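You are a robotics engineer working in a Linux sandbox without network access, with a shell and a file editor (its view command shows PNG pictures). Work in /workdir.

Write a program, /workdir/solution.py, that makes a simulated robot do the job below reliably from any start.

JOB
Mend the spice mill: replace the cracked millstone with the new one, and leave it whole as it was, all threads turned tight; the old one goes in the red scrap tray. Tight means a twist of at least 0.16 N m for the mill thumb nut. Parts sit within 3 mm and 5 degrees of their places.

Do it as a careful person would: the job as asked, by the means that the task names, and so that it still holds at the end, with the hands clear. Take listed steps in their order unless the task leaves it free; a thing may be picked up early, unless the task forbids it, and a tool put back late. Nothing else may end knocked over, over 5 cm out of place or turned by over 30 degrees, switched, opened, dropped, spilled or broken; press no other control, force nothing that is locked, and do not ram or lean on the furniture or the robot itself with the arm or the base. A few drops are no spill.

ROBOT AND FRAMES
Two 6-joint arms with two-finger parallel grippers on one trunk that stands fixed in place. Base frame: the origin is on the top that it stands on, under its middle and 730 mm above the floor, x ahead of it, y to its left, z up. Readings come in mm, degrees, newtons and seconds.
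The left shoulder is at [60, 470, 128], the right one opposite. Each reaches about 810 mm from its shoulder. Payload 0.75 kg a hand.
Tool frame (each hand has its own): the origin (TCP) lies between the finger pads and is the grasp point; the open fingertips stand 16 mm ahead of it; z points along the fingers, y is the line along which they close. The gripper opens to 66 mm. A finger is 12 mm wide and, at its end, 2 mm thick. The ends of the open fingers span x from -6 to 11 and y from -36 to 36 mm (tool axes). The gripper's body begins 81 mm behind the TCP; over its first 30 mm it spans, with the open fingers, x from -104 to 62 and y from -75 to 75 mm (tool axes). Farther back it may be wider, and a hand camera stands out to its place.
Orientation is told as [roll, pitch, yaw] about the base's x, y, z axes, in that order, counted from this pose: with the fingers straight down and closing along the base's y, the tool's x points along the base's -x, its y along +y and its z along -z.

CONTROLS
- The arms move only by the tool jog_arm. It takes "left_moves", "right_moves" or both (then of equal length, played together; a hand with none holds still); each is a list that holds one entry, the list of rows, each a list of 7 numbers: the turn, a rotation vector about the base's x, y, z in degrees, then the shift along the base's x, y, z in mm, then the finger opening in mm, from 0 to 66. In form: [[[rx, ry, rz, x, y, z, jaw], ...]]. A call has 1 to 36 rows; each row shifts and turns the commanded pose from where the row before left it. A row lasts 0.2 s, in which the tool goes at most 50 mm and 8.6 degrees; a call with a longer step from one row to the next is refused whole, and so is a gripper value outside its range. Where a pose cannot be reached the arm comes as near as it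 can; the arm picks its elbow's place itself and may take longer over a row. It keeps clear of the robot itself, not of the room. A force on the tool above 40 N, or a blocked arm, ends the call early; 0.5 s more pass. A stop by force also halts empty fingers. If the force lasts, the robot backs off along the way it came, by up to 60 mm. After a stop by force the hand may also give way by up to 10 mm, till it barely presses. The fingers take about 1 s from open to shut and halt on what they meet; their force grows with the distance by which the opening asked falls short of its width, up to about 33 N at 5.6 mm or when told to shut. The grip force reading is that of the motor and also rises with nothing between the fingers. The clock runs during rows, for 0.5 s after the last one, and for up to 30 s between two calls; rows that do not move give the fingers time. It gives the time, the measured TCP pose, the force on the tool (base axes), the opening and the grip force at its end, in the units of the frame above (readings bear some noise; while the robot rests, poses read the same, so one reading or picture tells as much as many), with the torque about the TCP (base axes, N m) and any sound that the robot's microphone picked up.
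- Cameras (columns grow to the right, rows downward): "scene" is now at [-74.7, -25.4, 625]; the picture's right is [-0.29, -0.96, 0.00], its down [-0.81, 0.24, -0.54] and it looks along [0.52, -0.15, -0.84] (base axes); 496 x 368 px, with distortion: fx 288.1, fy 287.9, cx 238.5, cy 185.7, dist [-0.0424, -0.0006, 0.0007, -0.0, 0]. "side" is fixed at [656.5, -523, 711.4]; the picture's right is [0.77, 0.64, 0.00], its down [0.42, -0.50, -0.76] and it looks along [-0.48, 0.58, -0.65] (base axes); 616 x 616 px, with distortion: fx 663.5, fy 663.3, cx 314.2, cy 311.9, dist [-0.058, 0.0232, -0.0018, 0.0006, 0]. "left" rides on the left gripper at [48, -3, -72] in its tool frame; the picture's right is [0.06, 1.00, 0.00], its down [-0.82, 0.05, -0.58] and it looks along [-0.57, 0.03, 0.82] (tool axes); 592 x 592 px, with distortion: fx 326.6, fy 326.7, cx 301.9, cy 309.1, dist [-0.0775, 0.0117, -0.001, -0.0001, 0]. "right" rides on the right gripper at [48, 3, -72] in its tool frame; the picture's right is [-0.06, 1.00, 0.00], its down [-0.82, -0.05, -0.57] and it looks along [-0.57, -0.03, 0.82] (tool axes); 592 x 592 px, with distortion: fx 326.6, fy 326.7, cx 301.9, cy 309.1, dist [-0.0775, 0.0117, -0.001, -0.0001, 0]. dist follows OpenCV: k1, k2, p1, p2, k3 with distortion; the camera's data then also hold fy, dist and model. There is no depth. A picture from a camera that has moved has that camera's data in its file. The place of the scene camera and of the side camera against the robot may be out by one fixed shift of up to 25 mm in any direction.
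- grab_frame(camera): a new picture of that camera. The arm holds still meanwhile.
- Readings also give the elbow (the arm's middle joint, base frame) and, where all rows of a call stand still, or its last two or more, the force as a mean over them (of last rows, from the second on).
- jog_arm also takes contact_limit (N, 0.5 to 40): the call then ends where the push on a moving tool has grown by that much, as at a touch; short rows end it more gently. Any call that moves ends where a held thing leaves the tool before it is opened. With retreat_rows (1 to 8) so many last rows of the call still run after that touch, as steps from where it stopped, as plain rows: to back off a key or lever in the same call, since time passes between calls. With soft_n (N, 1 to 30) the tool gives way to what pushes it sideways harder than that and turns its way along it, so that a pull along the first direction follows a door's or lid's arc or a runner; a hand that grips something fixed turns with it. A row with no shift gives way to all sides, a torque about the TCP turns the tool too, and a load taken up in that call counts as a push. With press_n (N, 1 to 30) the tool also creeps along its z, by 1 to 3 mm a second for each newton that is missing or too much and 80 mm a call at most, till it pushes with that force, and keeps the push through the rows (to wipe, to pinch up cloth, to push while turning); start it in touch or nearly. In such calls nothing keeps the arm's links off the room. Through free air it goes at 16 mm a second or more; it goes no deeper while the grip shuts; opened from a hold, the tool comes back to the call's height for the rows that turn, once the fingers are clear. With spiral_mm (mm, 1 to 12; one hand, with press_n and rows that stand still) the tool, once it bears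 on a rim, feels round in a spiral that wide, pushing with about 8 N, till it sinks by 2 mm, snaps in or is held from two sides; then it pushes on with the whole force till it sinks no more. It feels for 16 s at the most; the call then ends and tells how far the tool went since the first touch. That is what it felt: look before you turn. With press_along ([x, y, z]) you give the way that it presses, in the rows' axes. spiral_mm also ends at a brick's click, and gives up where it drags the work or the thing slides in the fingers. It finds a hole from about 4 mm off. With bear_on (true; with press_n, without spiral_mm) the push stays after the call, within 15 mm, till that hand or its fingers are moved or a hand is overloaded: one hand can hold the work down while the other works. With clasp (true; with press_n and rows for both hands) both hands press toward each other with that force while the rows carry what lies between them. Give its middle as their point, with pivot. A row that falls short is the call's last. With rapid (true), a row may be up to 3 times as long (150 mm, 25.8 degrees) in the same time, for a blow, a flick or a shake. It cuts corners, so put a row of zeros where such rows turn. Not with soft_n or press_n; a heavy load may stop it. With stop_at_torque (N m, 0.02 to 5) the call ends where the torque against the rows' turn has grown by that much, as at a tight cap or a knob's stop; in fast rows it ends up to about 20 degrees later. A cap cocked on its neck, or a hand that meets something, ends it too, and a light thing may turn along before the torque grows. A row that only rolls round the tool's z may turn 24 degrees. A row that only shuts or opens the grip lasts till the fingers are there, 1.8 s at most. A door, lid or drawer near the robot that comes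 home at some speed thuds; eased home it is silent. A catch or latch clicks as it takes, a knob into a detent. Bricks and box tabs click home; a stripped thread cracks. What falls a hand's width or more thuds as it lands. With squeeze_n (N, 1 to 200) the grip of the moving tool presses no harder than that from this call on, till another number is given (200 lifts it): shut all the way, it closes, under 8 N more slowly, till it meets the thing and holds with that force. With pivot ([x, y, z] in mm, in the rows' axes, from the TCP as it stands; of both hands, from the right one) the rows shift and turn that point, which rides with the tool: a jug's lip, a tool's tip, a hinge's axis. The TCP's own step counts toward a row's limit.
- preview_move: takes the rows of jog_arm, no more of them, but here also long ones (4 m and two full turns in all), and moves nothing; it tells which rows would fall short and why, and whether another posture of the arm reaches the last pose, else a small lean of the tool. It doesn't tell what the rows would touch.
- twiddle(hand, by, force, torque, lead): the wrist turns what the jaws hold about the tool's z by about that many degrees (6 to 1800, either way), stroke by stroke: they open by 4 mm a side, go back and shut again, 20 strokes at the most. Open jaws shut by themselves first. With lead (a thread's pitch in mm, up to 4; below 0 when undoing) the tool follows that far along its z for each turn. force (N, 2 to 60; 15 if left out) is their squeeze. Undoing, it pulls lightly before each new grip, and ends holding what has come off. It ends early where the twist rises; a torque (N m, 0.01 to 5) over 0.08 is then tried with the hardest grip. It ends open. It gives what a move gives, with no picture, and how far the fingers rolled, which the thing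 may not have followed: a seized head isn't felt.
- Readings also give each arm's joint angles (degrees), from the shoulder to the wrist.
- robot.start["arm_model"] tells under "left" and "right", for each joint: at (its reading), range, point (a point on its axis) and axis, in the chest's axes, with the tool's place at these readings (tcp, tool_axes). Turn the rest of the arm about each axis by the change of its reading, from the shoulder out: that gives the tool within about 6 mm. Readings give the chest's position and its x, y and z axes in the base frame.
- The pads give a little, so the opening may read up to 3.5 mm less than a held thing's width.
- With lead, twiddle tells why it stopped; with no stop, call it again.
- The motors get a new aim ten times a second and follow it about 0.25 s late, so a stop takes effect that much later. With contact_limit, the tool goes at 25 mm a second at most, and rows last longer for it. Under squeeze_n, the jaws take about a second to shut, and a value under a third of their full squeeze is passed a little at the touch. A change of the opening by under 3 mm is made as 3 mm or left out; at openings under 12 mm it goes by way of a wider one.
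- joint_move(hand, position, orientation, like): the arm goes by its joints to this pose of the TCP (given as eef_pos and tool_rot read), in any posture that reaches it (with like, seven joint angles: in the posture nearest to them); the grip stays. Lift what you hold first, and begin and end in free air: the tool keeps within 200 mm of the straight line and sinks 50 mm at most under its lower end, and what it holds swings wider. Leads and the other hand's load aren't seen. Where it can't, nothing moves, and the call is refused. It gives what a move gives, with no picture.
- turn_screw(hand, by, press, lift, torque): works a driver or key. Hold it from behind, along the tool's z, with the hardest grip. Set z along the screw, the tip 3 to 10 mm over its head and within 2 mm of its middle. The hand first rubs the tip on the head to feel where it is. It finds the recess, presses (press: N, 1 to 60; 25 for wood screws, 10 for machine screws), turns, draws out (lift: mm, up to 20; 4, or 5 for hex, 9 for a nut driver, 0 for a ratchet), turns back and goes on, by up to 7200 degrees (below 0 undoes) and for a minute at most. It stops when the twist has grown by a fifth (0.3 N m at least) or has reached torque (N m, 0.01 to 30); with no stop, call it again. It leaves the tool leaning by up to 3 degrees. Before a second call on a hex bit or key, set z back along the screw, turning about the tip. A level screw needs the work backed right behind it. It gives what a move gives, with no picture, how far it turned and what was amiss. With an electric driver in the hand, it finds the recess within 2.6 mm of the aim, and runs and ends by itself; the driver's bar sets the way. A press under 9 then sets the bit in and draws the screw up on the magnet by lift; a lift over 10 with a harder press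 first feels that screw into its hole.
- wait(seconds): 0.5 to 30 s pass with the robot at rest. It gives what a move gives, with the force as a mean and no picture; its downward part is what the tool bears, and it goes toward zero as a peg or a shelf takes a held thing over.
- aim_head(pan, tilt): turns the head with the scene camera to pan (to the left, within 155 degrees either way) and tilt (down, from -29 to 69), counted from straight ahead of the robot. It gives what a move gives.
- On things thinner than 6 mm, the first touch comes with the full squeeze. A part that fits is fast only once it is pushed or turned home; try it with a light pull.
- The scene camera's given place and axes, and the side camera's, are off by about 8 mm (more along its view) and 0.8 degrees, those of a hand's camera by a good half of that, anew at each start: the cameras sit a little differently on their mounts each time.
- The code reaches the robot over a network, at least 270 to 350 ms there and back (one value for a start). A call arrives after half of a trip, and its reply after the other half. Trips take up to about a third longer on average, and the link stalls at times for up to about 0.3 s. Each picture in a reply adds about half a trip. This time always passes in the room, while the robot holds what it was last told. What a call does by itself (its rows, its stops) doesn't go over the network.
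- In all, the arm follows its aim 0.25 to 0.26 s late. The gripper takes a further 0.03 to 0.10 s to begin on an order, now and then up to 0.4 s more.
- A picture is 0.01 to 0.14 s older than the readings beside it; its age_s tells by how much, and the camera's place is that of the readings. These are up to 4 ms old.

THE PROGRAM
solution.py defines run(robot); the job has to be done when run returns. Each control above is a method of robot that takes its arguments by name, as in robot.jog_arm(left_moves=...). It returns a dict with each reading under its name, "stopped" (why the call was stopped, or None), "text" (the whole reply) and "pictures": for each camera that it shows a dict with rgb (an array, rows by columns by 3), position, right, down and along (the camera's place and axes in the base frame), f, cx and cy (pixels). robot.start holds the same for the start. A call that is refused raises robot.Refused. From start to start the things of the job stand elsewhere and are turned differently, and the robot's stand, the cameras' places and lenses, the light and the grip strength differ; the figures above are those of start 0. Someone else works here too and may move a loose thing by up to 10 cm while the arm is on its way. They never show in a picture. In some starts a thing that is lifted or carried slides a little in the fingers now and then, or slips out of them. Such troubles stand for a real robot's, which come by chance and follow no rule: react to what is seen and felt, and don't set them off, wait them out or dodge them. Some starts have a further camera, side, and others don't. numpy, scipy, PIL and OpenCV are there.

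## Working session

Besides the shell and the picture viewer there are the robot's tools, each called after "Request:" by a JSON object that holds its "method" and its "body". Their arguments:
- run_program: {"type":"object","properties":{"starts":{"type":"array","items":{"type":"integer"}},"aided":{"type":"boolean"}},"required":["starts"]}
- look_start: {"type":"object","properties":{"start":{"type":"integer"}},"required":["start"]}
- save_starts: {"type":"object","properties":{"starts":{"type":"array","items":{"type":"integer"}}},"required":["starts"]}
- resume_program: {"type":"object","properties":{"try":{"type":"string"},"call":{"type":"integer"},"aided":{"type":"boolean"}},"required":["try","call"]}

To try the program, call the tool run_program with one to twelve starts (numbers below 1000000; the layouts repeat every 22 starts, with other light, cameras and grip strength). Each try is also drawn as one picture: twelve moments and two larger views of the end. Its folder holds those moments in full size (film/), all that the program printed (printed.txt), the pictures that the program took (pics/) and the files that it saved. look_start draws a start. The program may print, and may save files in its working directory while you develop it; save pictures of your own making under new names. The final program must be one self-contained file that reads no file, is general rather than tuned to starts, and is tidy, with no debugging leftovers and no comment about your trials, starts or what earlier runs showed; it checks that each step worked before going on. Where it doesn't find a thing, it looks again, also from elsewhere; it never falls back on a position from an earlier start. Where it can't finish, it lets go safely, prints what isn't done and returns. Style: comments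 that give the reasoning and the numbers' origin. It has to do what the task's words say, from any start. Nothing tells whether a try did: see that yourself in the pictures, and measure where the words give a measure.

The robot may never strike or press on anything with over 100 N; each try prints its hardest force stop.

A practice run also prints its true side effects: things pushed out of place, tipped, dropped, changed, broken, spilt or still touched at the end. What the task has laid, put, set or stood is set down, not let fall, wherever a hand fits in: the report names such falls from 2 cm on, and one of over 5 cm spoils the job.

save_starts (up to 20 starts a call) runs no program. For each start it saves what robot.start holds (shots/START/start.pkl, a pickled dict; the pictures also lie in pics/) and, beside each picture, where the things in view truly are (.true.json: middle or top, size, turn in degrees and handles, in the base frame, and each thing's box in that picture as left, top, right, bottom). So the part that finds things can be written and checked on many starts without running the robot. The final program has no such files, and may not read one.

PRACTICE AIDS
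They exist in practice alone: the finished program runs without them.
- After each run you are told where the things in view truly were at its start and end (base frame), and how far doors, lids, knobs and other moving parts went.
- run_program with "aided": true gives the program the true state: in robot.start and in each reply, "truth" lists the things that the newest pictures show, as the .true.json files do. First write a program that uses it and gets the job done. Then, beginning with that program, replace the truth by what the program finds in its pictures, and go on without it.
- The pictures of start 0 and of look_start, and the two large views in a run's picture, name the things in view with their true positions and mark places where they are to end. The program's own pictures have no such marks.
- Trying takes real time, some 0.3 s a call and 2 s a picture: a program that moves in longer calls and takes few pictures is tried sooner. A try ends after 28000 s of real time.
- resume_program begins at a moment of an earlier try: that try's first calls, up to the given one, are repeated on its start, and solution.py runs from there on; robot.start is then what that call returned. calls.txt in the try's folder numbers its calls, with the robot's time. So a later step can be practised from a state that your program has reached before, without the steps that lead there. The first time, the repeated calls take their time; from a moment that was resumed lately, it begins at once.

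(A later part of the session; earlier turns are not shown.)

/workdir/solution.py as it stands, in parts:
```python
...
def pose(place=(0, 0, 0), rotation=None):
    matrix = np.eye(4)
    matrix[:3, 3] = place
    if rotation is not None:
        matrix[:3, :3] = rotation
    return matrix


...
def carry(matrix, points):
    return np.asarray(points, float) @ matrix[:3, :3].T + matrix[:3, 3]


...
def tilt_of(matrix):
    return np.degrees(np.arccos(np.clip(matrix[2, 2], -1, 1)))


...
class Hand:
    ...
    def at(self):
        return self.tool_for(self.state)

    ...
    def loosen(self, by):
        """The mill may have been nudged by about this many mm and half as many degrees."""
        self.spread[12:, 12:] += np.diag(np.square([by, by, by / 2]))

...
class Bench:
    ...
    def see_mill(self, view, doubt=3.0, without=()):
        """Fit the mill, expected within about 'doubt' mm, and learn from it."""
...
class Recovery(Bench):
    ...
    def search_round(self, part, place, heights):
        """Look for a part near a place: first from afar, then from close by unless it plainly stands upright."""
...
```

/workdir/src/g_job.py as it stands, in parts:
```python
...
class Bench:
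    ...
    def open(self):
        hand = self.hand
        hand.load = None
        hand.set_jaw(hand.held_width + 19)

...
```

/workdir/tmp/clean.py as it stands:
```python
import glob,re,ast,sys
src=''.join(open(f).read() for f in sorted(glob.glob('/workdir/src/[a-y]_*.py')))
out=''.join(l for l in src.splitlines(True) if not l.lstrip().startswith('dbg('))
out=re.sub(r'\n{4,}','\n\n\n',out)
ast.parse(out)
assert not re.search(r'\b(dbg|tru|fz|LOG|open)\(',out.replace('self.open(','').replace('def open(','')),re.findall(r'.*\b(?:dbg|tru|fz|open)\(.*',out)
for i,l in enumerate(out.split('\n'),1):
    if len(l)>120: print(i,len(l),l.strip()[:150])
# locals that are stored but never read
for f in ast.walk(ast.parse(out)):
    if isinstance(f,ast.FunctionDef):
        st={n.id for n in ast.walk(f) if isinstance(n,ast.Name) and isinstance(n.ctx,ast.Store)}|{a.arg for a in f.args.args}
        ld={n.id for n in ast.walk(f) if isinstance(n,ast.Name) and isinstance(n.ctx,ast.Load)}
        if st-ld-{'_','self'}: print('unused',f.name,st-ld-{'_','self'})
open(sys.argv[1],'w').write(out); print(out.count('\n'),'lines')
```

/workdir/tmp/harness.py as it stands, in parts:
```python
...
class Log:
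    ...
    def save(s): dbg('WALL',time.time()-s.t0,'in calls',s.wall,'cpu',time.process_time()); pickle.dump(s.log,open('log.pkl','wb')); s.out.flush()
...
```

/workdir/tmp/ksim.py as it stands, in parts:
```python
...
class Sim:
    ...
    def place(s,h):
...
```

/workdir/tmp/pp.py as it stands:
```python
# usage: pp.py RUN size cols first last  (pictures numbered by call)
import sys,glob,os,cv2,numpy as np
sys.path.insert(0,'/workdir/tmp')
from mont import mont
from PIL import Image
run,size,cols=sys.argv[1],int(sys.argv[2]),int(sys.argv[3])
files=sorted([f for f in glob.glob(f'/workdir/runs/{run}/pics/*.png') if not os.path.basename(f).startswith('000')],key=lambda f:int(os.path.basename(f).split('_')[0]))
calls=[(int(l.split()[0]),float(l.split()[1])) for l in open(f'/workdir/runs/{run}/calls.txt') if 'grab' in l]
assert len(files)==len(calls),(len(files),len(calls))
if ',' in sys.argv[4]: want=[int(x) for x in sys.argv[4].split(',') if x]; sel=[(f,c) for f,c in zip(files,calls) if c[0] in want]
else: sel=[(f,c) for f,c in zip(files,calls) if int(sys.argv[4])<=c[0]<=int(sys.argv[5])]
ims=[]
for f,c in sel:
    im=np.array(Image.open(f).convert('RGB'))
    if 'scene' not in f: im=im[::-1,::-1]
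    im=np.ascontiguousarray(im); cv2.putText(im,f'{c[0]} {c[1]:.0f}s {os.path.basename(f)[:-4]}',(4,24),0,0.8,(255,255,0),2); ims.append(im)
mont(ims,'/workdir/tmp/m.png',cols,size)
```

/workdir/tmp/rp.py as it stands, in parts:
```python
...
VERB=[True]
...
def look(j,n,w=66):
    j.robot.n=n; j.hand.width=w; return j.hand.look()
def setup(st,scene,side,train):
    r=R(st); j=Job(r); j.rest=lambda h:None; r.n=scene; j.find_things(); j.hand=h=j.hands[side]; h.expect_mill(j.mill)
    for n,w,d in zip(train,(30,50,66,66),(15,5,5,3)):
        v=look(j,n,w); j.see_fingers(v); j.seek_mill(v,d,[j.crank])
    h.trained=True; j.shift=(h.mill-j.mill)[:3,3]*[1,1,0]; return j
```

```bash
cd /workdir/tmp; cat > rp66c.py <<'EOF'
from rp import *
j=setup(66,8,1,(10,12,14,16)); h=j.hand
j.fitted=[j.new_stone]; h.loosen(4); v=look(j,504); j.see_mill(v); v=look(j,550); j.see_mill(v)
for p in j.parts: p.at=pose([900,0,0])
VERB[0]=False
for far,hs in ((537,(2,)),(542,(2,20))):
    seq=[far,631,631,631,631,631,631]; asked=[]
    def la(place,height,roll=0): asked.append((place.round(),height,roll)); return look(j,seq.pop(0))
    j.look_at=la
    look(j,far); c=carry(h.at,[-15,0,170])*[1,1,0]
    f=j.search_round(j.sleeve,c,hs); print(far,asked,f and (f.at[:3,3],tilt_of(f.at),f.score,f.support))
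EOF
python3 rp66c.py | tail -2; cd ..; python3 tmp/names.py; rm -rf tmp/src_v9; cp -r src tmp/src_v9; python3 tmp/clean.py solution.py; python3 -m py_compile solution.py; wc -l solution.py; grep -n -i "dbg\|trial\|tru(\|fz(\|open(['\"]\|pickle\|truth\|start [0-9]" solution.py; awk 'length>125' solution.py | wc -l; python3 -m pyflakes solution.py 2>&1 | head; diff runs/029_start58/solution.py solution.py
```

```text
537 [(array([ -12., -162.,    0.]), 170, 0), (array([ -31., -216.,   -2.]), 49.2, 0)] (array([ -34.97, -182.99,    9.07]), np.float64(91.27715535255119), np.float64(0.480290188650476), np.float64(0.7446808510638298))
542 [(array([-107., -271.,    0.]), 170, 0), (array([ -34., -214.,   -9.]), 49.2, 0)] (array([ -35.  , -183.04,    9.12]), np.float64(91.23744502255707), np.float64(0.4827080260460006), np.float64(0.7340425531914894))
undefined set()
attrs set()
unused set()
unused edges {'eye'}
unused edges {'eye'}
unused edges {'eye'}
2190 lines
2190 solution.py
0
python3.13: No module named pyflakes
29a30,33
> class HeldBack(Trouble):
>     """The hand does not follow its command upwards."""
> 
> 
899c903
<                     raise Trouble('the hand is held back')
---
>                     raise HeldBack('the hand is held back')
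1096c1100
<             # The best few are tried with the gripper's own shape.
---
>             # The best few are tried with the gripper's own shape, and with 6 mm to spare over the arm's foot.
1103c1107
<                 cost += 15 * self.crowding(goal, part.opening, part) + 300 * (not hand.gets_to(goal))
---
>                 cost += 15 * self.crowding(goal, part.opening, part) + 300 * (not hand.gets_to(raised(goal, -6)))
1545a1550,1554
> def convincing(fit):
>     """From close by true fits score 0.47 to 0.87.  From afar a polished part can score as little as a chance fit."""
>     return fit.score > 0.44 and fit.support > 0.62
> 
> 
1587c1596
<         """The best fit over all the ways in which the part may lie, flat or propped on something."""
---
>         """Fits for all the ways in which the part may lie, flat or propped: the best at each spot, in order."""
1599c1608
<         best = (0.44, None)   # true fits score 0.47 to 0.87
---
>         fits = []
1602,1604c1611,1616
<             if fit.score - bias > best[0] and fit.support > 0.62 and self.credible(view, part, fit):
<                 best = fit.score - bias, fit
<         return best[1]
---
>             fit.score -= bias
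>             if fit.score > 0.37 and fit.support > 0.55 and self.credible(view, part, fit):
>                 fits.append(fit)
>         fits.sort(key=lambda fit: (not convincing(fit), -fit.score))
>         return [fit for k, fit in enumerate(fits)
>                 if all(length(shape.foot(fit.at) - shape.foot(better.at)) > 25 for better in fits[:k])]
1608c1620
<         hand = self.hand
---
>         hand, last = self.hand, part.at
1613,1616c1625,1627
<         fit = self.see_anyhow(self.look_at(place, 170), part, place, 120, heights)
<         if fit and fit.support > 0.78 and tilt_of(fit.at) < 5:
<             return fit
<         for roll in (0, 70, -70) if fit else ():
---
>         for fit in self.see_anyhow(self.look_at(place, 170), part, place, 120, heights)[:2]:
>             if convincing(fit) and fit.support > 0.78 and tilt_of(fit.at) < 5:
>                 return fit
1618,1622c1629,1635
<             part.at = fit.at   # so that the hand keeps clear of it
<             view = self.look_at(foot, 3 * min(part.radius, 35) + 12, roll)
<             close = self.see_anyhow(view, part, foot * [1, 1, 0], 15, (2, foot[2]) if foot[2] > 8 else (2,))
<             if close:
<                 return close
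---
>             for roll in (0, 70, -70) if convincing(fit) else (0,):
>                 part.at = fit.at   # so that the hand keeps clear of it
>                 view = self.look_at(foot, 3 * min(part.radius, 35) + 12, roll)
>                 close = self.see_anyhow(view, part, foot * [1, 1, 0], 15, (2, foot[2]) if foot[2] > 8 else (2,))
>                 if close and convincing(close[0]):
>                     return close[0]
>         part.at = last
1742c1755,1756
<         self.left = []   # the steps that are still to do
---
>         self.left = []       # the steps that are still to do
>         self.nut_aims = []   # a shift of the aim for each time that the nut has landed cocked
1840a1855,1856
>         if part is self.nut:
>             place = sum(self.nut_aims, place)
1862a1879,1888
>     def check_nut_square(self, now):
>         """A nut that meets the spindle off its middle swings in the fingers, about their tips 5 mm above
>         its mouth.  Cocked, or in a leaning hand, it seldom takes the thread and can be turned out of the
>         grip.  So it is set down, taken squarely anew, and aimed the way that its mouth was pushed."""
>         # A square landing measures under 3 degrees, a cocked one over 5.
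>         if (tilt_of(now) > 4.2 or tilt_of(self.hand.at) < 172) and len(self.nut_aims) < 4:
>             self.nut_aims.append(now[:3, 2] * [-5, -5, 0])
>             self.nut.lost = self.nut.awkward = True
>             raise Trouble('the nut has landed cocked')
> 
1872a1899,1900
>             if part is self.nut:
>                 self.check_nut_square(now)
2053c2081,2082
<         """Whether the part is still in the fingers; the spindle between them reads under 11 mm."""
---
>         """Whether the part is still in the fingers.  Where it has dropped back onto the mill, they have
>         shut on the spindle, which reads under 11 mm, or on the sleeve, not half as wide as the hood."""
2055c2084
<             return self.hand.width > 11 and bool(self.see_load())
---
>             return self.hand.width > max(11, self.hand.load.width / 2) and bool(self.see_load())
2058a2088,2103
>     def lift_clear(self):
>         """Lift the held part off whatever it is on.  A nut that will not come is
>         on its thread after all; it is let go there before it lifts the mill."""
>         hand, nut, before = self.hand, self.nut, self.hand.aim
>         at = hand.at @ hand.grip
>         on_spindle = length((at - hand.mill)[:2, 3]) < 20
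>         try:
>             hand.rise(max(15, (SPINDLE_TOP + 8 - at[2, 3]) * on_spindle), hand.grip[:3, 3])
>         except HeldBack:
>             hand.play([hand.aim + share * (before - hand.aim) for share in eased(3)])
>             if not (on_spindle and hand.load is nut):
>                 raise
>             nut.on_mill, nut.lost, nut.awkward = pose((THREAD_START - PITCH) * UP), False, False
>             self.fitted.append(nut)
>             self.let_go()
> 
2072,2074c2117
<                 at = hand.at @ hand.grip
<                 on_spindle = length((at - hand.mill)[:2, 3]) < 20
<                 hand.rise(max(15, (SPINDLE_TOP + 8 - at[2, 3]) * on_spindle), hand.grip[:3, 3])
---
>                 self.lift_clear()
```

Request:
{"method": "run_program", "body": {"starts": [70,71,72,73,74,75,76,77,78,79,80,81], "aided": false}}

```text
start 70: the program ran to its end; ended at 1507 s after 852 calls; force stops 0; side effects: none; picture: runs/031_start70/film.png
truly, at the start (base frame, mm): spice mill base middle [154.0, 3.0, 82.0], turned -116.0 degrees; new millstone middle [195.0, 282.0, 31.0], turned 170.0 degrees; drive sleeve middle [154.0, 3.0, 118.0], turned -116.0 degrees; mill hood middle [154.0, 3.0, 68.0], turned -116.0 degrees; mill hopper middle [154.0, 3.0, 110.0], turned -116.0 degrees; mill crank middle [140.0, -27.0, 157.0], turned -116.0 degrees; mill thumb nut middle [154.0, 3.0, 161.0], turned -116.0 degrees; cracked millstone middle [154.0, 3.0, 73.0], turned -116.0 degrees; scrap top [84.0, -222.0, 4.0], turned -61.0 degrees; leaflet middle [466.0, -46.0, 133.0], turned -103.0 degrees; red scrap tray middle [84.0, -222.0, 15.0], turned -61.0 degrees; millstone board middle [148.0, 260.0, 5.0], turned -95.0 degrees
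truly, at the end (base frame, mm): spice mill base middle [159.0, 6.0, 82.0], turned -112.0 degrees; new millstone middle [159.0, 7.0, 73.0], turned 128.0 degrees; drive sleeve middle [159.0, 7.0, 118.0], turned -113.0 degrees; mill hood middle [158.0, 8.0, 68.0], turned -113.0 degrees; mill hopper middle [158.0, 8.0, 110.0], turned -113.0 degrees; mill crank middle [147.0, -23.0, 157.0], turned -114.0 degrees; mill thumb nut middle [159.0, 6.0, 161.0], turned 65.0 degrees; cracked millstone middle [85.0, -223.0, 25.0], turned -110.0 degrees; scrap top [84.0, -222.0, 4.0], turned -61.0 degrees; millstone board middle [148.0, 260.0, 5.0], turned -95.0 degrees
The thumb nut is tightened to 0.25 N m.
The mill is mended.

start 71: the program ran to its end; ended at 1434 s after 830 calls; force stops 0; side effects: none; picture: runs/031_start71/film.png
truly, at the start (base frame, mm): spice mill base middle [176.0, -47.0, 82.0], turned 97.0 degrees; new millstone middle [197.0, -257.0, 31.0], turned 36.0 degrees; drive sleeve middle [176.0, -47.0, 118.0], turned 97.0 degrees; mill hood middle [176.0, -47.0, 68.0], turned 97.0 degrees; mill hopper middle [176.0, -47.0, 110.0], turned 97.0 degrees; mill crank middle [171.0, -14.0, 157.0], turned 98.0 degrees; mill thumb nut middle [176.0, -47.0, 161.0], turned 97.0 degrees; cracked millstone middle [176.0, -47.0, 73.0], turned 97.0 degrees; scrap top [152.0, 193.0, 4.0], turned 62.0 degrees; red scrap tray middle [152.0, 193.0, 15.0], turned 62.0 degrees; millstone board middle [153.0, -234.0, 5.0], turned 88.0 degrees
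truly, at the end (base frame, mm): spice mill base middle [181.0, -56.0, 82.0], turned 92.0 degrees; new millstone middle [181.0, -56.0, 73.0], turned 35.0 degrees; drive sleeve middle [181.0, -56.0, 118.0], turned 93.0 degrees; mill hood middle [181.0, -57.0, 68.0], turned 91.0 degrees; mill hopper middle [180.0, -58.0, 110.0], turned 91.0 degrees; mill crank middle [180.0, -24.0, 157.0], turned 92.0 degrees; mill thumb nut middle [181.0, -56.0, 161.0], turned -111.0 degrees; cracked millstone middle [150.0, 193.0, 25.0], turned 101.0 degrees; scrap top [152.0, 193.0, 4.0], turned 62.0 degrees
The thumb nut is tightened to 0.25 N m.
The mill is mended.

start 72: the program ran to its end; ended at 1575 s after 867 calls; force stops 0; side effects: none; picture: runs/031_start72/film.png
truly, at the start (base frame, mm): spice mill base middle [172.0, -20.0, 82.0], turned -121.0 degrees; new millstone middle [229.0, 189.0, 27.0], turned -12.0 degrees; drive sleeve middle [172.0, -21.0, 118.0], turned -121.0 degrees; mill hood middle [172.0, -20.0, 68.0], turned -121.0 degrees; mill hopper middle [172.0, -20.0, 110.0], turned -121.0 degrees; mill crank middle [155.0, -49.0, 157.0], turned -121.0 degrees; mill thumb nut middle [172.0, -20.0, 161.0], turned -121.0 degrees; cracked millstone middle [172.0, -20.0, 73.0], turned -121.0 degrees; scrap top [125.0, -231.0, 4.0], turned -105.0 degrees; leaflet middle [477.0, -9.0, 133.0], turned -98.0 degrees; red scrap tray middle [125.0, -231.0, 15.0], turned -105.0 degrees; millstone board middle [151.0, 228.0, 5.0], turned -105.0 degrees
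truly, at the end (base frame, mm): spice mill base middle [172.0, -20.0, 82.0], turned -122.0 degrees; new millstone middle [172.0, -19.0, 73.0], turned 0.0 degrees; drive sleeve middle [173.0, -19.0, 118.0], turned -121.0 degrees; mill hood middle [172.0, -19.0, 68.0], turned -124.0 degrees; mill hopper middle [172.0, -18.0, 110.0], turned -127.0 degrees; mill crank middle [156.0, -47.0, 157.0], turned -122.0 degrees; mill thumb nut middle [172.0, -20.0, 161.0], turned 76.0 degrees; cracked millstone middle [126.0, -232.0, 25.0], turned -122.0 degrees; scrap top [125.0, -231.0, 4.0], turned -105.0 degrees
The thumb nut is tightened to 0.29 N m.
The mill is mended.

start 73: the program ran to its end; ended at 1422 s after 817 calls; force stops 0; side effects: none; picture: runs/031_start73/film.png
truly, at the start (base frame, mm): spice mill base middle [190.0, -61.0, 82.0], turned 101.0 degrees; new millstone middle [15.0, -233.0, 26.0], turned -27.0 degrees; drive sleeve middle [190.0, -61.0, 118.0], turned 101.0 degrees; mill hood middle [190.0, -61.0, 68.0], turned 101.0 degrees; mill hopper middle [190.0, -61.0, 110.0], turned 101.0 degrees; mill crank middle [184.0, -28.0, 157.0], turned 101.0 degrees; mill thumb nut middle [190.0, -61.0, 161.0], turned 101.0 degrees; cracked millstone middle [190.0, -61.0, 73.0], turned 101.0 degrees; scrap top [145.0, 159.0, 4.0], turned 76.0 degrees; millstone board middle [109.0, -268.0, 5.0], turned 85.0 degrees; red scrap tray middle [145.0, 159.0, 15.0], turned 76.0 degrees
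truly, at the end (base frame, mm): spice mill base middle [190.0, -62.0, 82.0], turned 101.0 degrees; new millstone middle [189.0, -63.0, 73.0], turned -79.0 degrees; drive sleeve middle [189.0, -63.0, 118.0], turned 102.0 degrees; mill hood middle [189.0, -63.0, 68.0], turned 106.0 degrees; mill hopper middle [189.0, -64.0, 110.0], turned 107.0 degrees; mill crank middle [183.0, -31.0, 157.0], turned 101.0 degrees; mill thumb nut middle [190.0, -62.0, 161.0], turned -75.0 degrees; cracked millstone middle [142.0, 160.0, 25.0], turned 102.0 degrees; scrap top [145.0, 159.0, 4.0], turned 76.0 degrees
The thumb nut is tightened to 0.28 N m.
The mill is mended.

start 74: the program ran to its end; ended at 1410 s after 838 calls; force stops 0; side effects: none; picture: runs/031_start74/film.png
truly, at the start (base frame, mm): spice mill base middle [131.0, -19.0, 82.0], turned -92.0 degrees; new millstone middle [111.0, 209.0, 31.0], turned 39.0 degrees; drive sleeve middle [131.0, -20.0, 118.0], turned -92.0 degrees; mill hood middle [131.0, -19.0, 68.0], turned -92.0 degrees; mill hopper middle [131.0, -19.0, 110.0], turned -92.0 degrees; mill crank middle [130.0, -53.0, 157.0], turned -91.0 degrees; mill thumb nut middle [131.0, -19.0, 161.0], turned -92.0 degrees; cracked millstone middle [131.0, -19.0, 73.0], turned -92.0 degrees; scrap top [161.0, -228.0, 4.0], turned -109.0 degrees; red scrap tray middle [161.0, -228.0, 15.0], turned -109.0 degrees; leaflet middle [485.0, 14.0, 133.0], turned -107.0 degrees; millstone board middle [105.0, 262.0, 5.0], turned -112.0 degrees
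truly, at the end (base frame, mm): spice mill base middle [131.0, -20.0, 82.0], turned -92.0 degrees; new millstone middle [131.0, -19.0, 73.0], turned 29.0 degrees; drive sleeve middle [131.0, -19.0, 118.0], turned -92.0 degrees; mill hood middle [131.0, -18.0, 68.0], turned -92.0 degrees; mill hopper middle [130.0, -18.0, 110.0], turned -91.0 degrees; mill crank middle [130.0, -52.0, 157.0], turned -93.0 degrees; mill thumb nut middle [131.0, -20.0, 161.0], turned 106.0 degrees; cracked millstone middle [162.0, -229.0, 25.0], turned -104.0 degrees; scrap top [161.0, -228.0, 4.0], turned -109.0 degrees
The thumb nut is tightened to 0.27 N m.
The mill is mended.

start 75: the program ran to its end; ended at 1576 s after 907 calls; force stops 0; side effects: none; picture: runs/031_start75/film.png
truly, at the start (base frame, mm): spice mill base middle [153.0, -42.0, 82.0], turned -83.0 degrees; new millstone middle [207.0, 309.0, 29.0], turned 144.0 degrees; drive sleeve middle [153.0, -42.0, 118.0], turned -83.0 degrees; mill hood middle [153.0, -42.0, 68.0], turned -83.0 degrees; mill hopper middle [153.0, -42.0, 110.0], turned -83.0 degrees; mill crank middle [157.0, -75.0, 157.0], turned -83.0 degrees; mill thumb nut middle [153.0, -42.0, 161.0], turned -83.0 degrees; cracked millstone middle [153.0, -42.0, 73.0], turned -83.0 degrees; scrap top [53.0, -223.0, 4.0], turned -93.0 degrees; millstone board middle [127.0, 260.0, 5.0], turned -105.0 degrees; red scrap tray middle [53.0, -223.0, 15.0], turned -93.0 degrees; leaflet middle [490.0, -43.0, 133.0], turned -107.0 degrees
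truly, at the end (base frame, mm): spice mill base middle [154.0, -42.0, 82.0], turned -83.0 degrees; new millstone middle [154.0, -42.0, 73.0], turned 98.0 degrees; drive sleeve middle [154.0, -42.0, 118.0], turned -83.0 degrees; mill hood middle [154.0, -42.0, 68.0], turned -84.0 degrees; mill hopper middle [155.0, -42.0, 110.0], turned -89.0 degrees; mill crank middle [158.0, -74.0, 157.0], turned -84.0 degrees; mill thumb nut middle [154.0, -42.0, 161.0], turned 84.0 degrees; cracked millstone middle [54.0, -224.0, 25.0], turned -70.0 degrees; scrap top [53.0, -223.0, 4.0], turned -93.0 degrees
Trouble: the mill hopper is not in the hand
The thumb nut is tightened to 0.29 N m.
The mill is mended.

start 76: the program ran to its end; ended at 1425 s after 814 calls; force stops 0; side effects: none; picture: runs/031_start76/film.png
truly, at the start (base frame, mm): spice mill base middle [171.0, -23.0, 82.0], turned -91.0 degrees; new millstone middle [201.0, 196.0, 28.0], turned -94.0 degrees; drive sleeve middle [171.0, -23.0, 118.0], turned -91.0 degrees; mill hood middle [171.0, -23.0, 68.0], turned -91.0 degrees; mill hopper middle [171.0, -23.0, 110.0], turned -91.0 degrees; mill crank middle [170.0, -56.0, 157.0], turned -91.0 degrees; mill thumb nut middle [171.0, -23.0, 161.0], turned -91.0 degrees; cracked millstone middle [171.0, -23.0, 73.0], turned -91.0 degrees; scrap top [92.0, -226.0, 4.0], turned -106.0 degrees; leaflet middle [472.0, -80.0, 133.0], turned -73.0 degrees; red scrap tray middle [92.0, -226.0, 15.0], turned -106.0 degrees
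truly, at the end (base frame, mm): spice mill base middle [171.0, -23.0, 82.0], turned -91.0 degrees; new millstone middle [170.0, -22.0, 73.0], turned -89.0 degrees; drive sleeve middle [171.0, -22.0, 118.0], turned -90.0 degrees; mill hood middle [170.0, -24.0, 68.0], turned -92.0 degrees; mill hopper middle [170.0, -24.0, 110.0], turned -92.0 degrees; mill crank middle [171.0, -55.0, 157.0], turned -91.0 degrees; mill thumb nut middle [171.0, -23.0, 161.0], turned 78.0 degrees; cracked millstone middle [92.0, -229.0, 25.0], turned -82.0 degrees; scrap top [92.0, -226.0, 4.0], turned -106.0 degrees
The thumb nut is tightened to 0.26 N m.
The mill is mended.

start 77: the program ran to its end; ended at 1402 s after 828 calls; force stops 0; side effects: none; picture: runs/031_start77/film.png
truly, at the start (base frame, mm): spice mill base middle [176.0, -13.0, 82.0], turned 102.0 degrees; new millstone middle [27.0, -199.0, 31.0], turned -59.0 degrees; drive sleeve middle [176.0, -13.0, 118.0], turned 102.0 degrees; mill hood middle [176.0, -13.0, 68.0], turned 102.0 degrees; mill hopper middle [176.0, -13.0, 110.0], turned 102.0 degrees; mill crank middle [170.0, 19.0, 157.0], turned 102.0 degrees; mill thumb nut middle [176.0, -13.0, 161.0], turned 102.0 degrees; cracked millstone middle [176.0, -13.0, 73.0], turned 102.0 degrees; scrap top [124.0, 192.0, 4.0], turned 51.0 degrees; red scrap tray middle [124.0, 192.0, 15.0], turned 51.0 degrees; millstone board middle [38.0, -246.0, 5.0], turned 67.0 degrees
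truly, at the end (base frame, mm): spice mill base middle [176.0, -13.0, 82.0], turned 102.0 degrees; new millstone middle [176.0, -13.0, 73.0], turned -77.0 degrees; drive sleeve middle [176.0, -14.0, 118.0], turned 102.0 degrees; mill hood middle [176.0, -12.0, 68.0], turned 101.0 degrees; mill hopper middle [175.0, -12.0, 110.0], turned 102.0 degrees; mill crank middle [169.0, 18.0, 157.0], turned 101.0 degrees; mill thumb nut middle [176.0, -13.0, 161.0], turned -70.0 degrees; cracked millstone middle [125.0, 192.0, 25.0], turned 101.0 degrees; scrap top [124.0, 192.0, 4.0], turned 51.0 degrees
The thumb nut is tightened to 0.27 N m.
The mill is mended.

start 78: the program ran to its end; ended at 1431 s after 840 calls; force stops 0; side effects: none; picture: runs/031_start78/film.png
truly, at the start (base frame, mm): spice mill base middle [237.0, -47.0, 82.0], turned 96.0 degrees; new millstone middle [133.0, -265.0, 31.0], turned 153.0 degrees; drive sleeve middle [237.0, -47.0, 118.0], turned 96.0 degrees; mill hood middle [237.0, -47.0, 68.0], turned 96.0 degrees; mill hopper middle [237.0, -47.0, 110.0], turned 96.0 degrees; mill crank middle [233.0, -14.0, 157.0], turned 97.0 degrees; mill thumb nut middle [237.0, -47.0, 161.0], turned 96.0 degrees; cracked millstone middle [237.0, -47.0, 73.0], turned 96.0 degrees; scrap top [191.0, 202.0, 4.0], turned 119.0 degrees; red scrap tray middle [191.0, 202.0, 15.0], turned 119.0 degrees; millstone board middle [175.0, -246.0, 5.0], turned 57.0 degrees
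truly, at the end (base frame, mm): spice mill base middle [236.0, -49.0, 82.0], turned 97.0 degrees; new millstone middle [236.0, -50.0, 73.0], turned 159.0 degrees; drive sleeve middle [235.0, -50.0, 118.0], turned 99.0 degrees; mill hood middle [236.0, -51.0, 68.0], turned 98.0 degrees; mill hopper middle [236.0, -51.0, 110.0], turned 99.0 degrees; mill crank middle [231.0, -17.0, 157.0], turned 98.0 degrees; mill thumb nut middle [236.0, -49.0, 161.0], turned -108.0 degrees; cracked millstone middle [191.0, 202.0, 25.0], turned 102.0 degrees; scrap top [191.0, 202.0, 4.0], turned 119.0 degrees; millstone board middle [175.0, -246.0, 5.0], turned 57.0 degrees
The thumb nut is tightened to 0.25 N m.
The mill is mended.

start 79: the program ran to its end; ended at 1474 s after 847 calls; force stops 0; side effects: none; picture: runs/031_start79/film.png
truly, at the start (base frame, mm): spice mill base middle [362.0, -104.0, 82.0], turned 38.0 degrees; new millstone middle [87.0, -178.0, 31.0], turned -50.0 degrees; drive sleeve middle [362.0, -104.0, 118.0], turned 38.0 degrees; mill hood middle [362.0, -104.0, 68.0], turned 38.0 degrees; mill hopper middle [362.0, -104.0, 110.0], turned 38.0 degrees; mill crank middle [388.0, -83.0, 157.0], turned 38.0 degrees; mill thumb nut middle [362.0, -104.0, 161.0], turned 38.0 degrees; cracked millstone middle [362.0, -104.0, 73.0], turned 38.0 degrees; scrap top [526.0, 108.0, 4.0], turned 43.0 degrees; leaflet middle [157.0, 266.0, 133.0], turned 34.0 degrees; millstone board middle [140.0, -133.0, 5.0], turned 69.0 degrees; red scrap tray middle [526.0, 108.0, 15.0], turned 43.0 degrees
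truly, at the end (base frame, mm): spice mill base middle [360.0, -107.0, 82.0], turned 38.0 degrees; drive sleeve middle [359.0, -108.0, 118.0], turned 38.0 degrees; mill hood middle [360.0, -109.0, 68.0], turned 39.0 degrees; mill hopper middle [359.0, -109.0, 110.0], turned 38.0 degrees; mill crank middle [385.0, -88.0, 157.0], turned 37.0 degrees; mill thumb nut middle [360.0, -107.0, 161.0], turned -138.0 degrees; cracked millstone middle [518.0, 87.0, 25.0], turned 36.0 degrees; scrap top [526.0, 108.0, 4.0], turned 43.0 degrees; leaflet middle [157.0, 266.0, 133.0], turned 34.0 degrees
The thumb nut is tightened to 0.25 N m.
The mill is mended.

start 80: the program ran to its end; ended at 1507 s after 837 calls; force stops 0; side effects: none; picture: runs/031_start80/film.png
truly, at the start (base frame, mm): spice mill base middle [133.0, 28.0, 82.0], turned -90.0 degrees; new millstone middle [226.0, 211.0, 31.0], turned 124.0 degrees; drive sleeve middle [133.0, 27.0, 118.0], turned -90.0 degrees; mill hood middle [133.0, 28.0, 68.0], turned -90.0 degrees; mill hopper middle [133.0, 28.0, 110.0], turned -90.0 degrees; mill crank middle [133.0, -6.0, 157.0], turned -89.0 degrees; mill thumb nut middle [133.0, 28.0, 161.0], turned -90.0 degrees; cracked millstone middle [133.0, 28.0, 73.0], turned -90.0 degrees; scrap top [106.0, -200.0, 4.0], turned -111.0 degrees; leaflet middle [459.0, 19.0, 133.0], turned -73.0 degrees; millstone board middle [163.0, 228.0, 5.0], turned -71.0 degrees; red scrap tray middle [106.0, -200.0, 15.0], turned -111.0 degrees
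truly, at the end (base frame, mm): spice mill base middle [132.0, 28.0, 82.0], turned -90.0 degrees; new millstone middle [132.0, 28.0, 73.0], turned 91.0 degrees; drive sleeve middle [132.0, 28.0, 118.0], turned -89.0 degrees; mill hood middle [130.0, 28.0, 68.0], turned -89.0 degrees; mill hopper middle [131.0, 29.0, 110.0], turned -92.0 degrees; mill crank middle [132.0, -4.0, 157.0], turned -90.0 degrees; mill thumb nut middle [132.0, 28.0, 161.0], turned 99.0 degrees; cracked millstone middle [105.0, -200.0, 25.0], turned -86.0 degrees; scrap top [106.0, -200.0, 4.0], turned -111.0 degrees
The thumb nut is tightened to 0.27 N m.
The mill is mended.

start 81: the program ran to its end; ended at 1466 s after 826 calls; force stops 0; side effects: none; picture: runs/031_start81/film.png
truly, at the start (base frame, mm): spice mill base middle [185.0, -27.0, 82.0], turned 64.0 degrees; new millstone middle [17.0, -136.0, 26.0], turned 8.0 degrees; drive sleeve middle [185.0, -27.0, 118.0], turned 64.0 degrees; mill hood middle [185.0, -27.0, 68.0], turned 64.0 degrees; mill hopper middle [185.0, -27.0, 110.0], turned 64.0 degrees; mill crank middle [199.0, 3.0, 157.0], turned 64.0 degrees; mill thumb nut middle [185.0, -27.0, 161.0], turned 64.0 degrees; cracked millstone middle [185.0, -27.0, 73.0], turned 64.0 degrees; scrap top [106.0, 187.0, 4.0], turned 107.0 degrees; red scrap tray middle [106.0, 187.0, 15.0], turned 107.0 degrees; millstone board middle [108.0, -218.0, 5.0], turned 94.0 degrees
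truly, at the end (base frame, mm): spice mill base middle [185.0, -28.0, 82.0], turned 64.0 degrees; new millstone middle [184.0, -28.0, 73.0], turned 5.0 degrees; drive sleeve middle [184.0, -28.0, 118.0], turned 65.0 degrees; mill hood middle [185.0, -28.0, 68.0], turned 70.0 degrees; mill hopper middle [185.0, -29.0, 110.0], turned 65.0 degrees; mill crank middle [198.0, 1.0, 157.0], turned 64.0 degrees; mill thumb nut middle [185.0, -28.0, 161.0], turned -104.0 degrees; cracked millstone middle [107.0, 187.0, 25.0], turned 56.0 degrees; scrap top [106.0, 187.0, 4.0], turned 107.0 degrees
The thumb nut is tightened to 0.27 N m.
The mill is mended.
```

```bash
cd /workdir; cmp solution.py runs/031_start70/solution.py && echo same; ls runs/031_start79/film; for s in 75 79; do echo $s; grep grab runs/031_start$s/calls.txt | awk '{split($1,a,":"); printf "%s(%d) ", a[1], $2}'; echo; done; grep -il "stopped\|thud\|crack" runs/031_start*/calls.txt; head -3 runs/031_start75/calls.txt
```

```text
same
00_0s.png
01_62s.png
02_98s.png
03_160s.png
04_262s.png
05_376s.png
06_507s.png
07_675s.png
08_833s.png
09_1028s.png
10_1208s.png
11_1474s.png
75
8(10) 10(26) 12(36) 14(44) 16(50) 18(53) 21(64) 27(76) 38(101) 45(119) 53(139) 61(160) 67(178) 75(199) 81(217) 92(237) 101(257) 117(275) 120(283) 126(295) 138(312) 146(328) 162(346) 165(354) 167(360) 169(368) 171(377) 173(382) 179(392) 198(417) 205(435) 218(452) 221(461) 228(475) 251(508) 258(520) 274(538) 277(547) 283(560) 304(588) 311(601) 327(621) 331(634) 334(639) 342(652) 364(682) 372(694) 373(696) 392(718) 396(734) 399(740) 405(749) 417(764) 420(772) 426(781) 458(819) 467(833) 468(833) 471(839) 477(848) 490(863) 497(877) 510(892) 519(905) 538(929) 547(942) 548(942) 551(947) 559(959) 570(973) 573(981) 579(990) 614(1032) 623(1045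) 624(1045) 627(1051) 633(1060) 644(1073) 651(1086) 672(1116) 673(1123) 691(1153) 697(1168) 717(1196) 725(1212) 726(1212) 730(1228) 733(1235) 739(1245) 749(1257) 756(1272) 770(1290) 779(1308) 780(1308) 783(1316) 789(1324) 800(1337) 808(1357) 814(1366) 824(1379) 827(1392) 830(1401) 838(1423) 844(1441) 850(1459) 858(1478) 867(1499) 874(1511) 902(1562) 903(1562) 905(1566) 
79
8(15) 10(28) 12(37) 14(47) 16(53) 18(56) 21(66) 27(78) 38(106) 46(126) 54(148) 60(166) 65(182) 71(200) 77(219) 88(238) 96(256) 112(275) 115(284) 121(295) 133(312) 141(328) 156(346) 159(356) 165(368) 183(394) 191(407) 204(423) 207(432) 214(445) 237(478) 245(493) 259(510) 262(518) 268(530) 289(559) 297(575) 311(593) 315(605) 323(618) 345(650) 353(663) 354(664) 378(694) 382(705) 388(714) 400(729) 403(736) 409(745) 427(767) 441(787) 450(800) 451(801) 454(809) 460(818) 474(836) 481(851) 509(884) 517(897) 518(897) 521(903) 527(912) 538(926) 541(934) 547(944) 577(982) 585(993) 586(994) 589(1000) 595(1009) 607(1024) 614(1037) 620(1048) 640(1074) 647(1085) 648(1085) 651(1094) 657(1104) 667(1116) 674(1131) 691(1153) 700(1165) 701(1166) 704(1174) 710(1183) 720(1196) 727(1214) 733(1224) 747(1242) 753(1259) 756(1270) 765(1292) 774(1314) 781(1335) 789(1357) 797(1377) 804(1390) 830(1439) 842(1461) 843(1462) 845(1466) 
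1 1.2 s aim_head
2 2.3 s joint_move
3 3.4 s jog_arm
```

View /workdir/runs/031_start79/film.png

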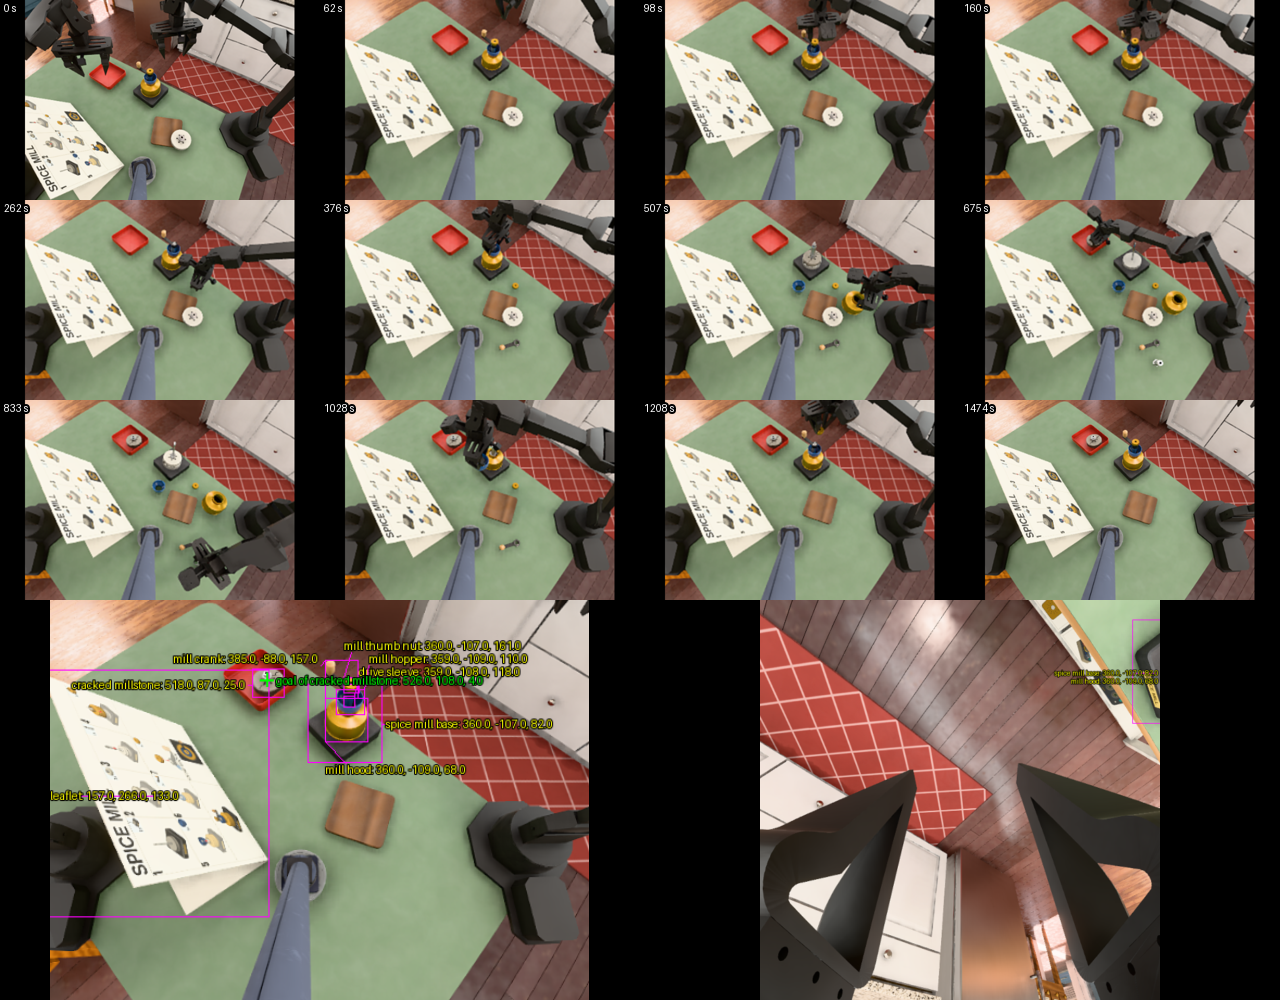

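View /workdir/runs/031_start75/film.png

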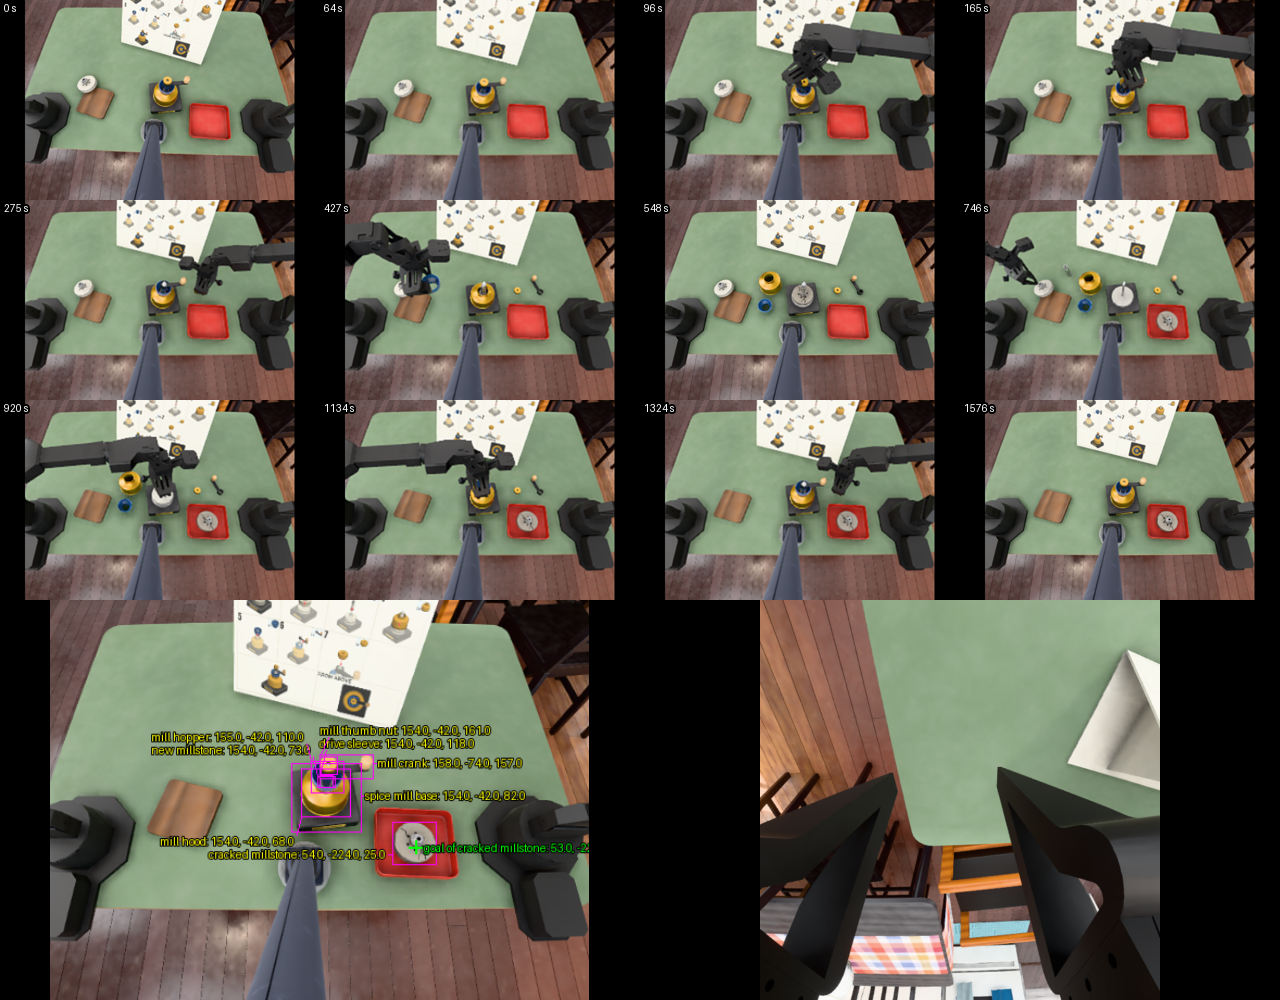

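```bash
cd /workdir; python3 tmp/pp.py 031_start75 450 4 "644,651,672,673,691,697,717,725,"; cp tmp/m.png tmp/m1.png; python3 - <<'EOF'
import glob
from PIL import Image, ImageDraw
W,H=540,400
m=Image.new('RGB',(4*W,3*H))
for k,s in enumerate(range(70,82)):
    im=Image.open(f'/workdir/runs/031_start{s}/film.png').convert('RGB').crop((50,600,590,1000))
    f=sorted(glob.glob(f'/workdir/runs/031_start{s}/film/*.png'))[-1]
    im=Image.open(f).convert('RGB').resize((W,H)); ImageDraw.Draw(im).text((5,5),str(s),fill='yellow',font_size=24)
    m.paste(im,(k%4*W,k//4*H))
m.save('/workdir/tmp/m2.png')
EOF
```

```text
(no output)
```

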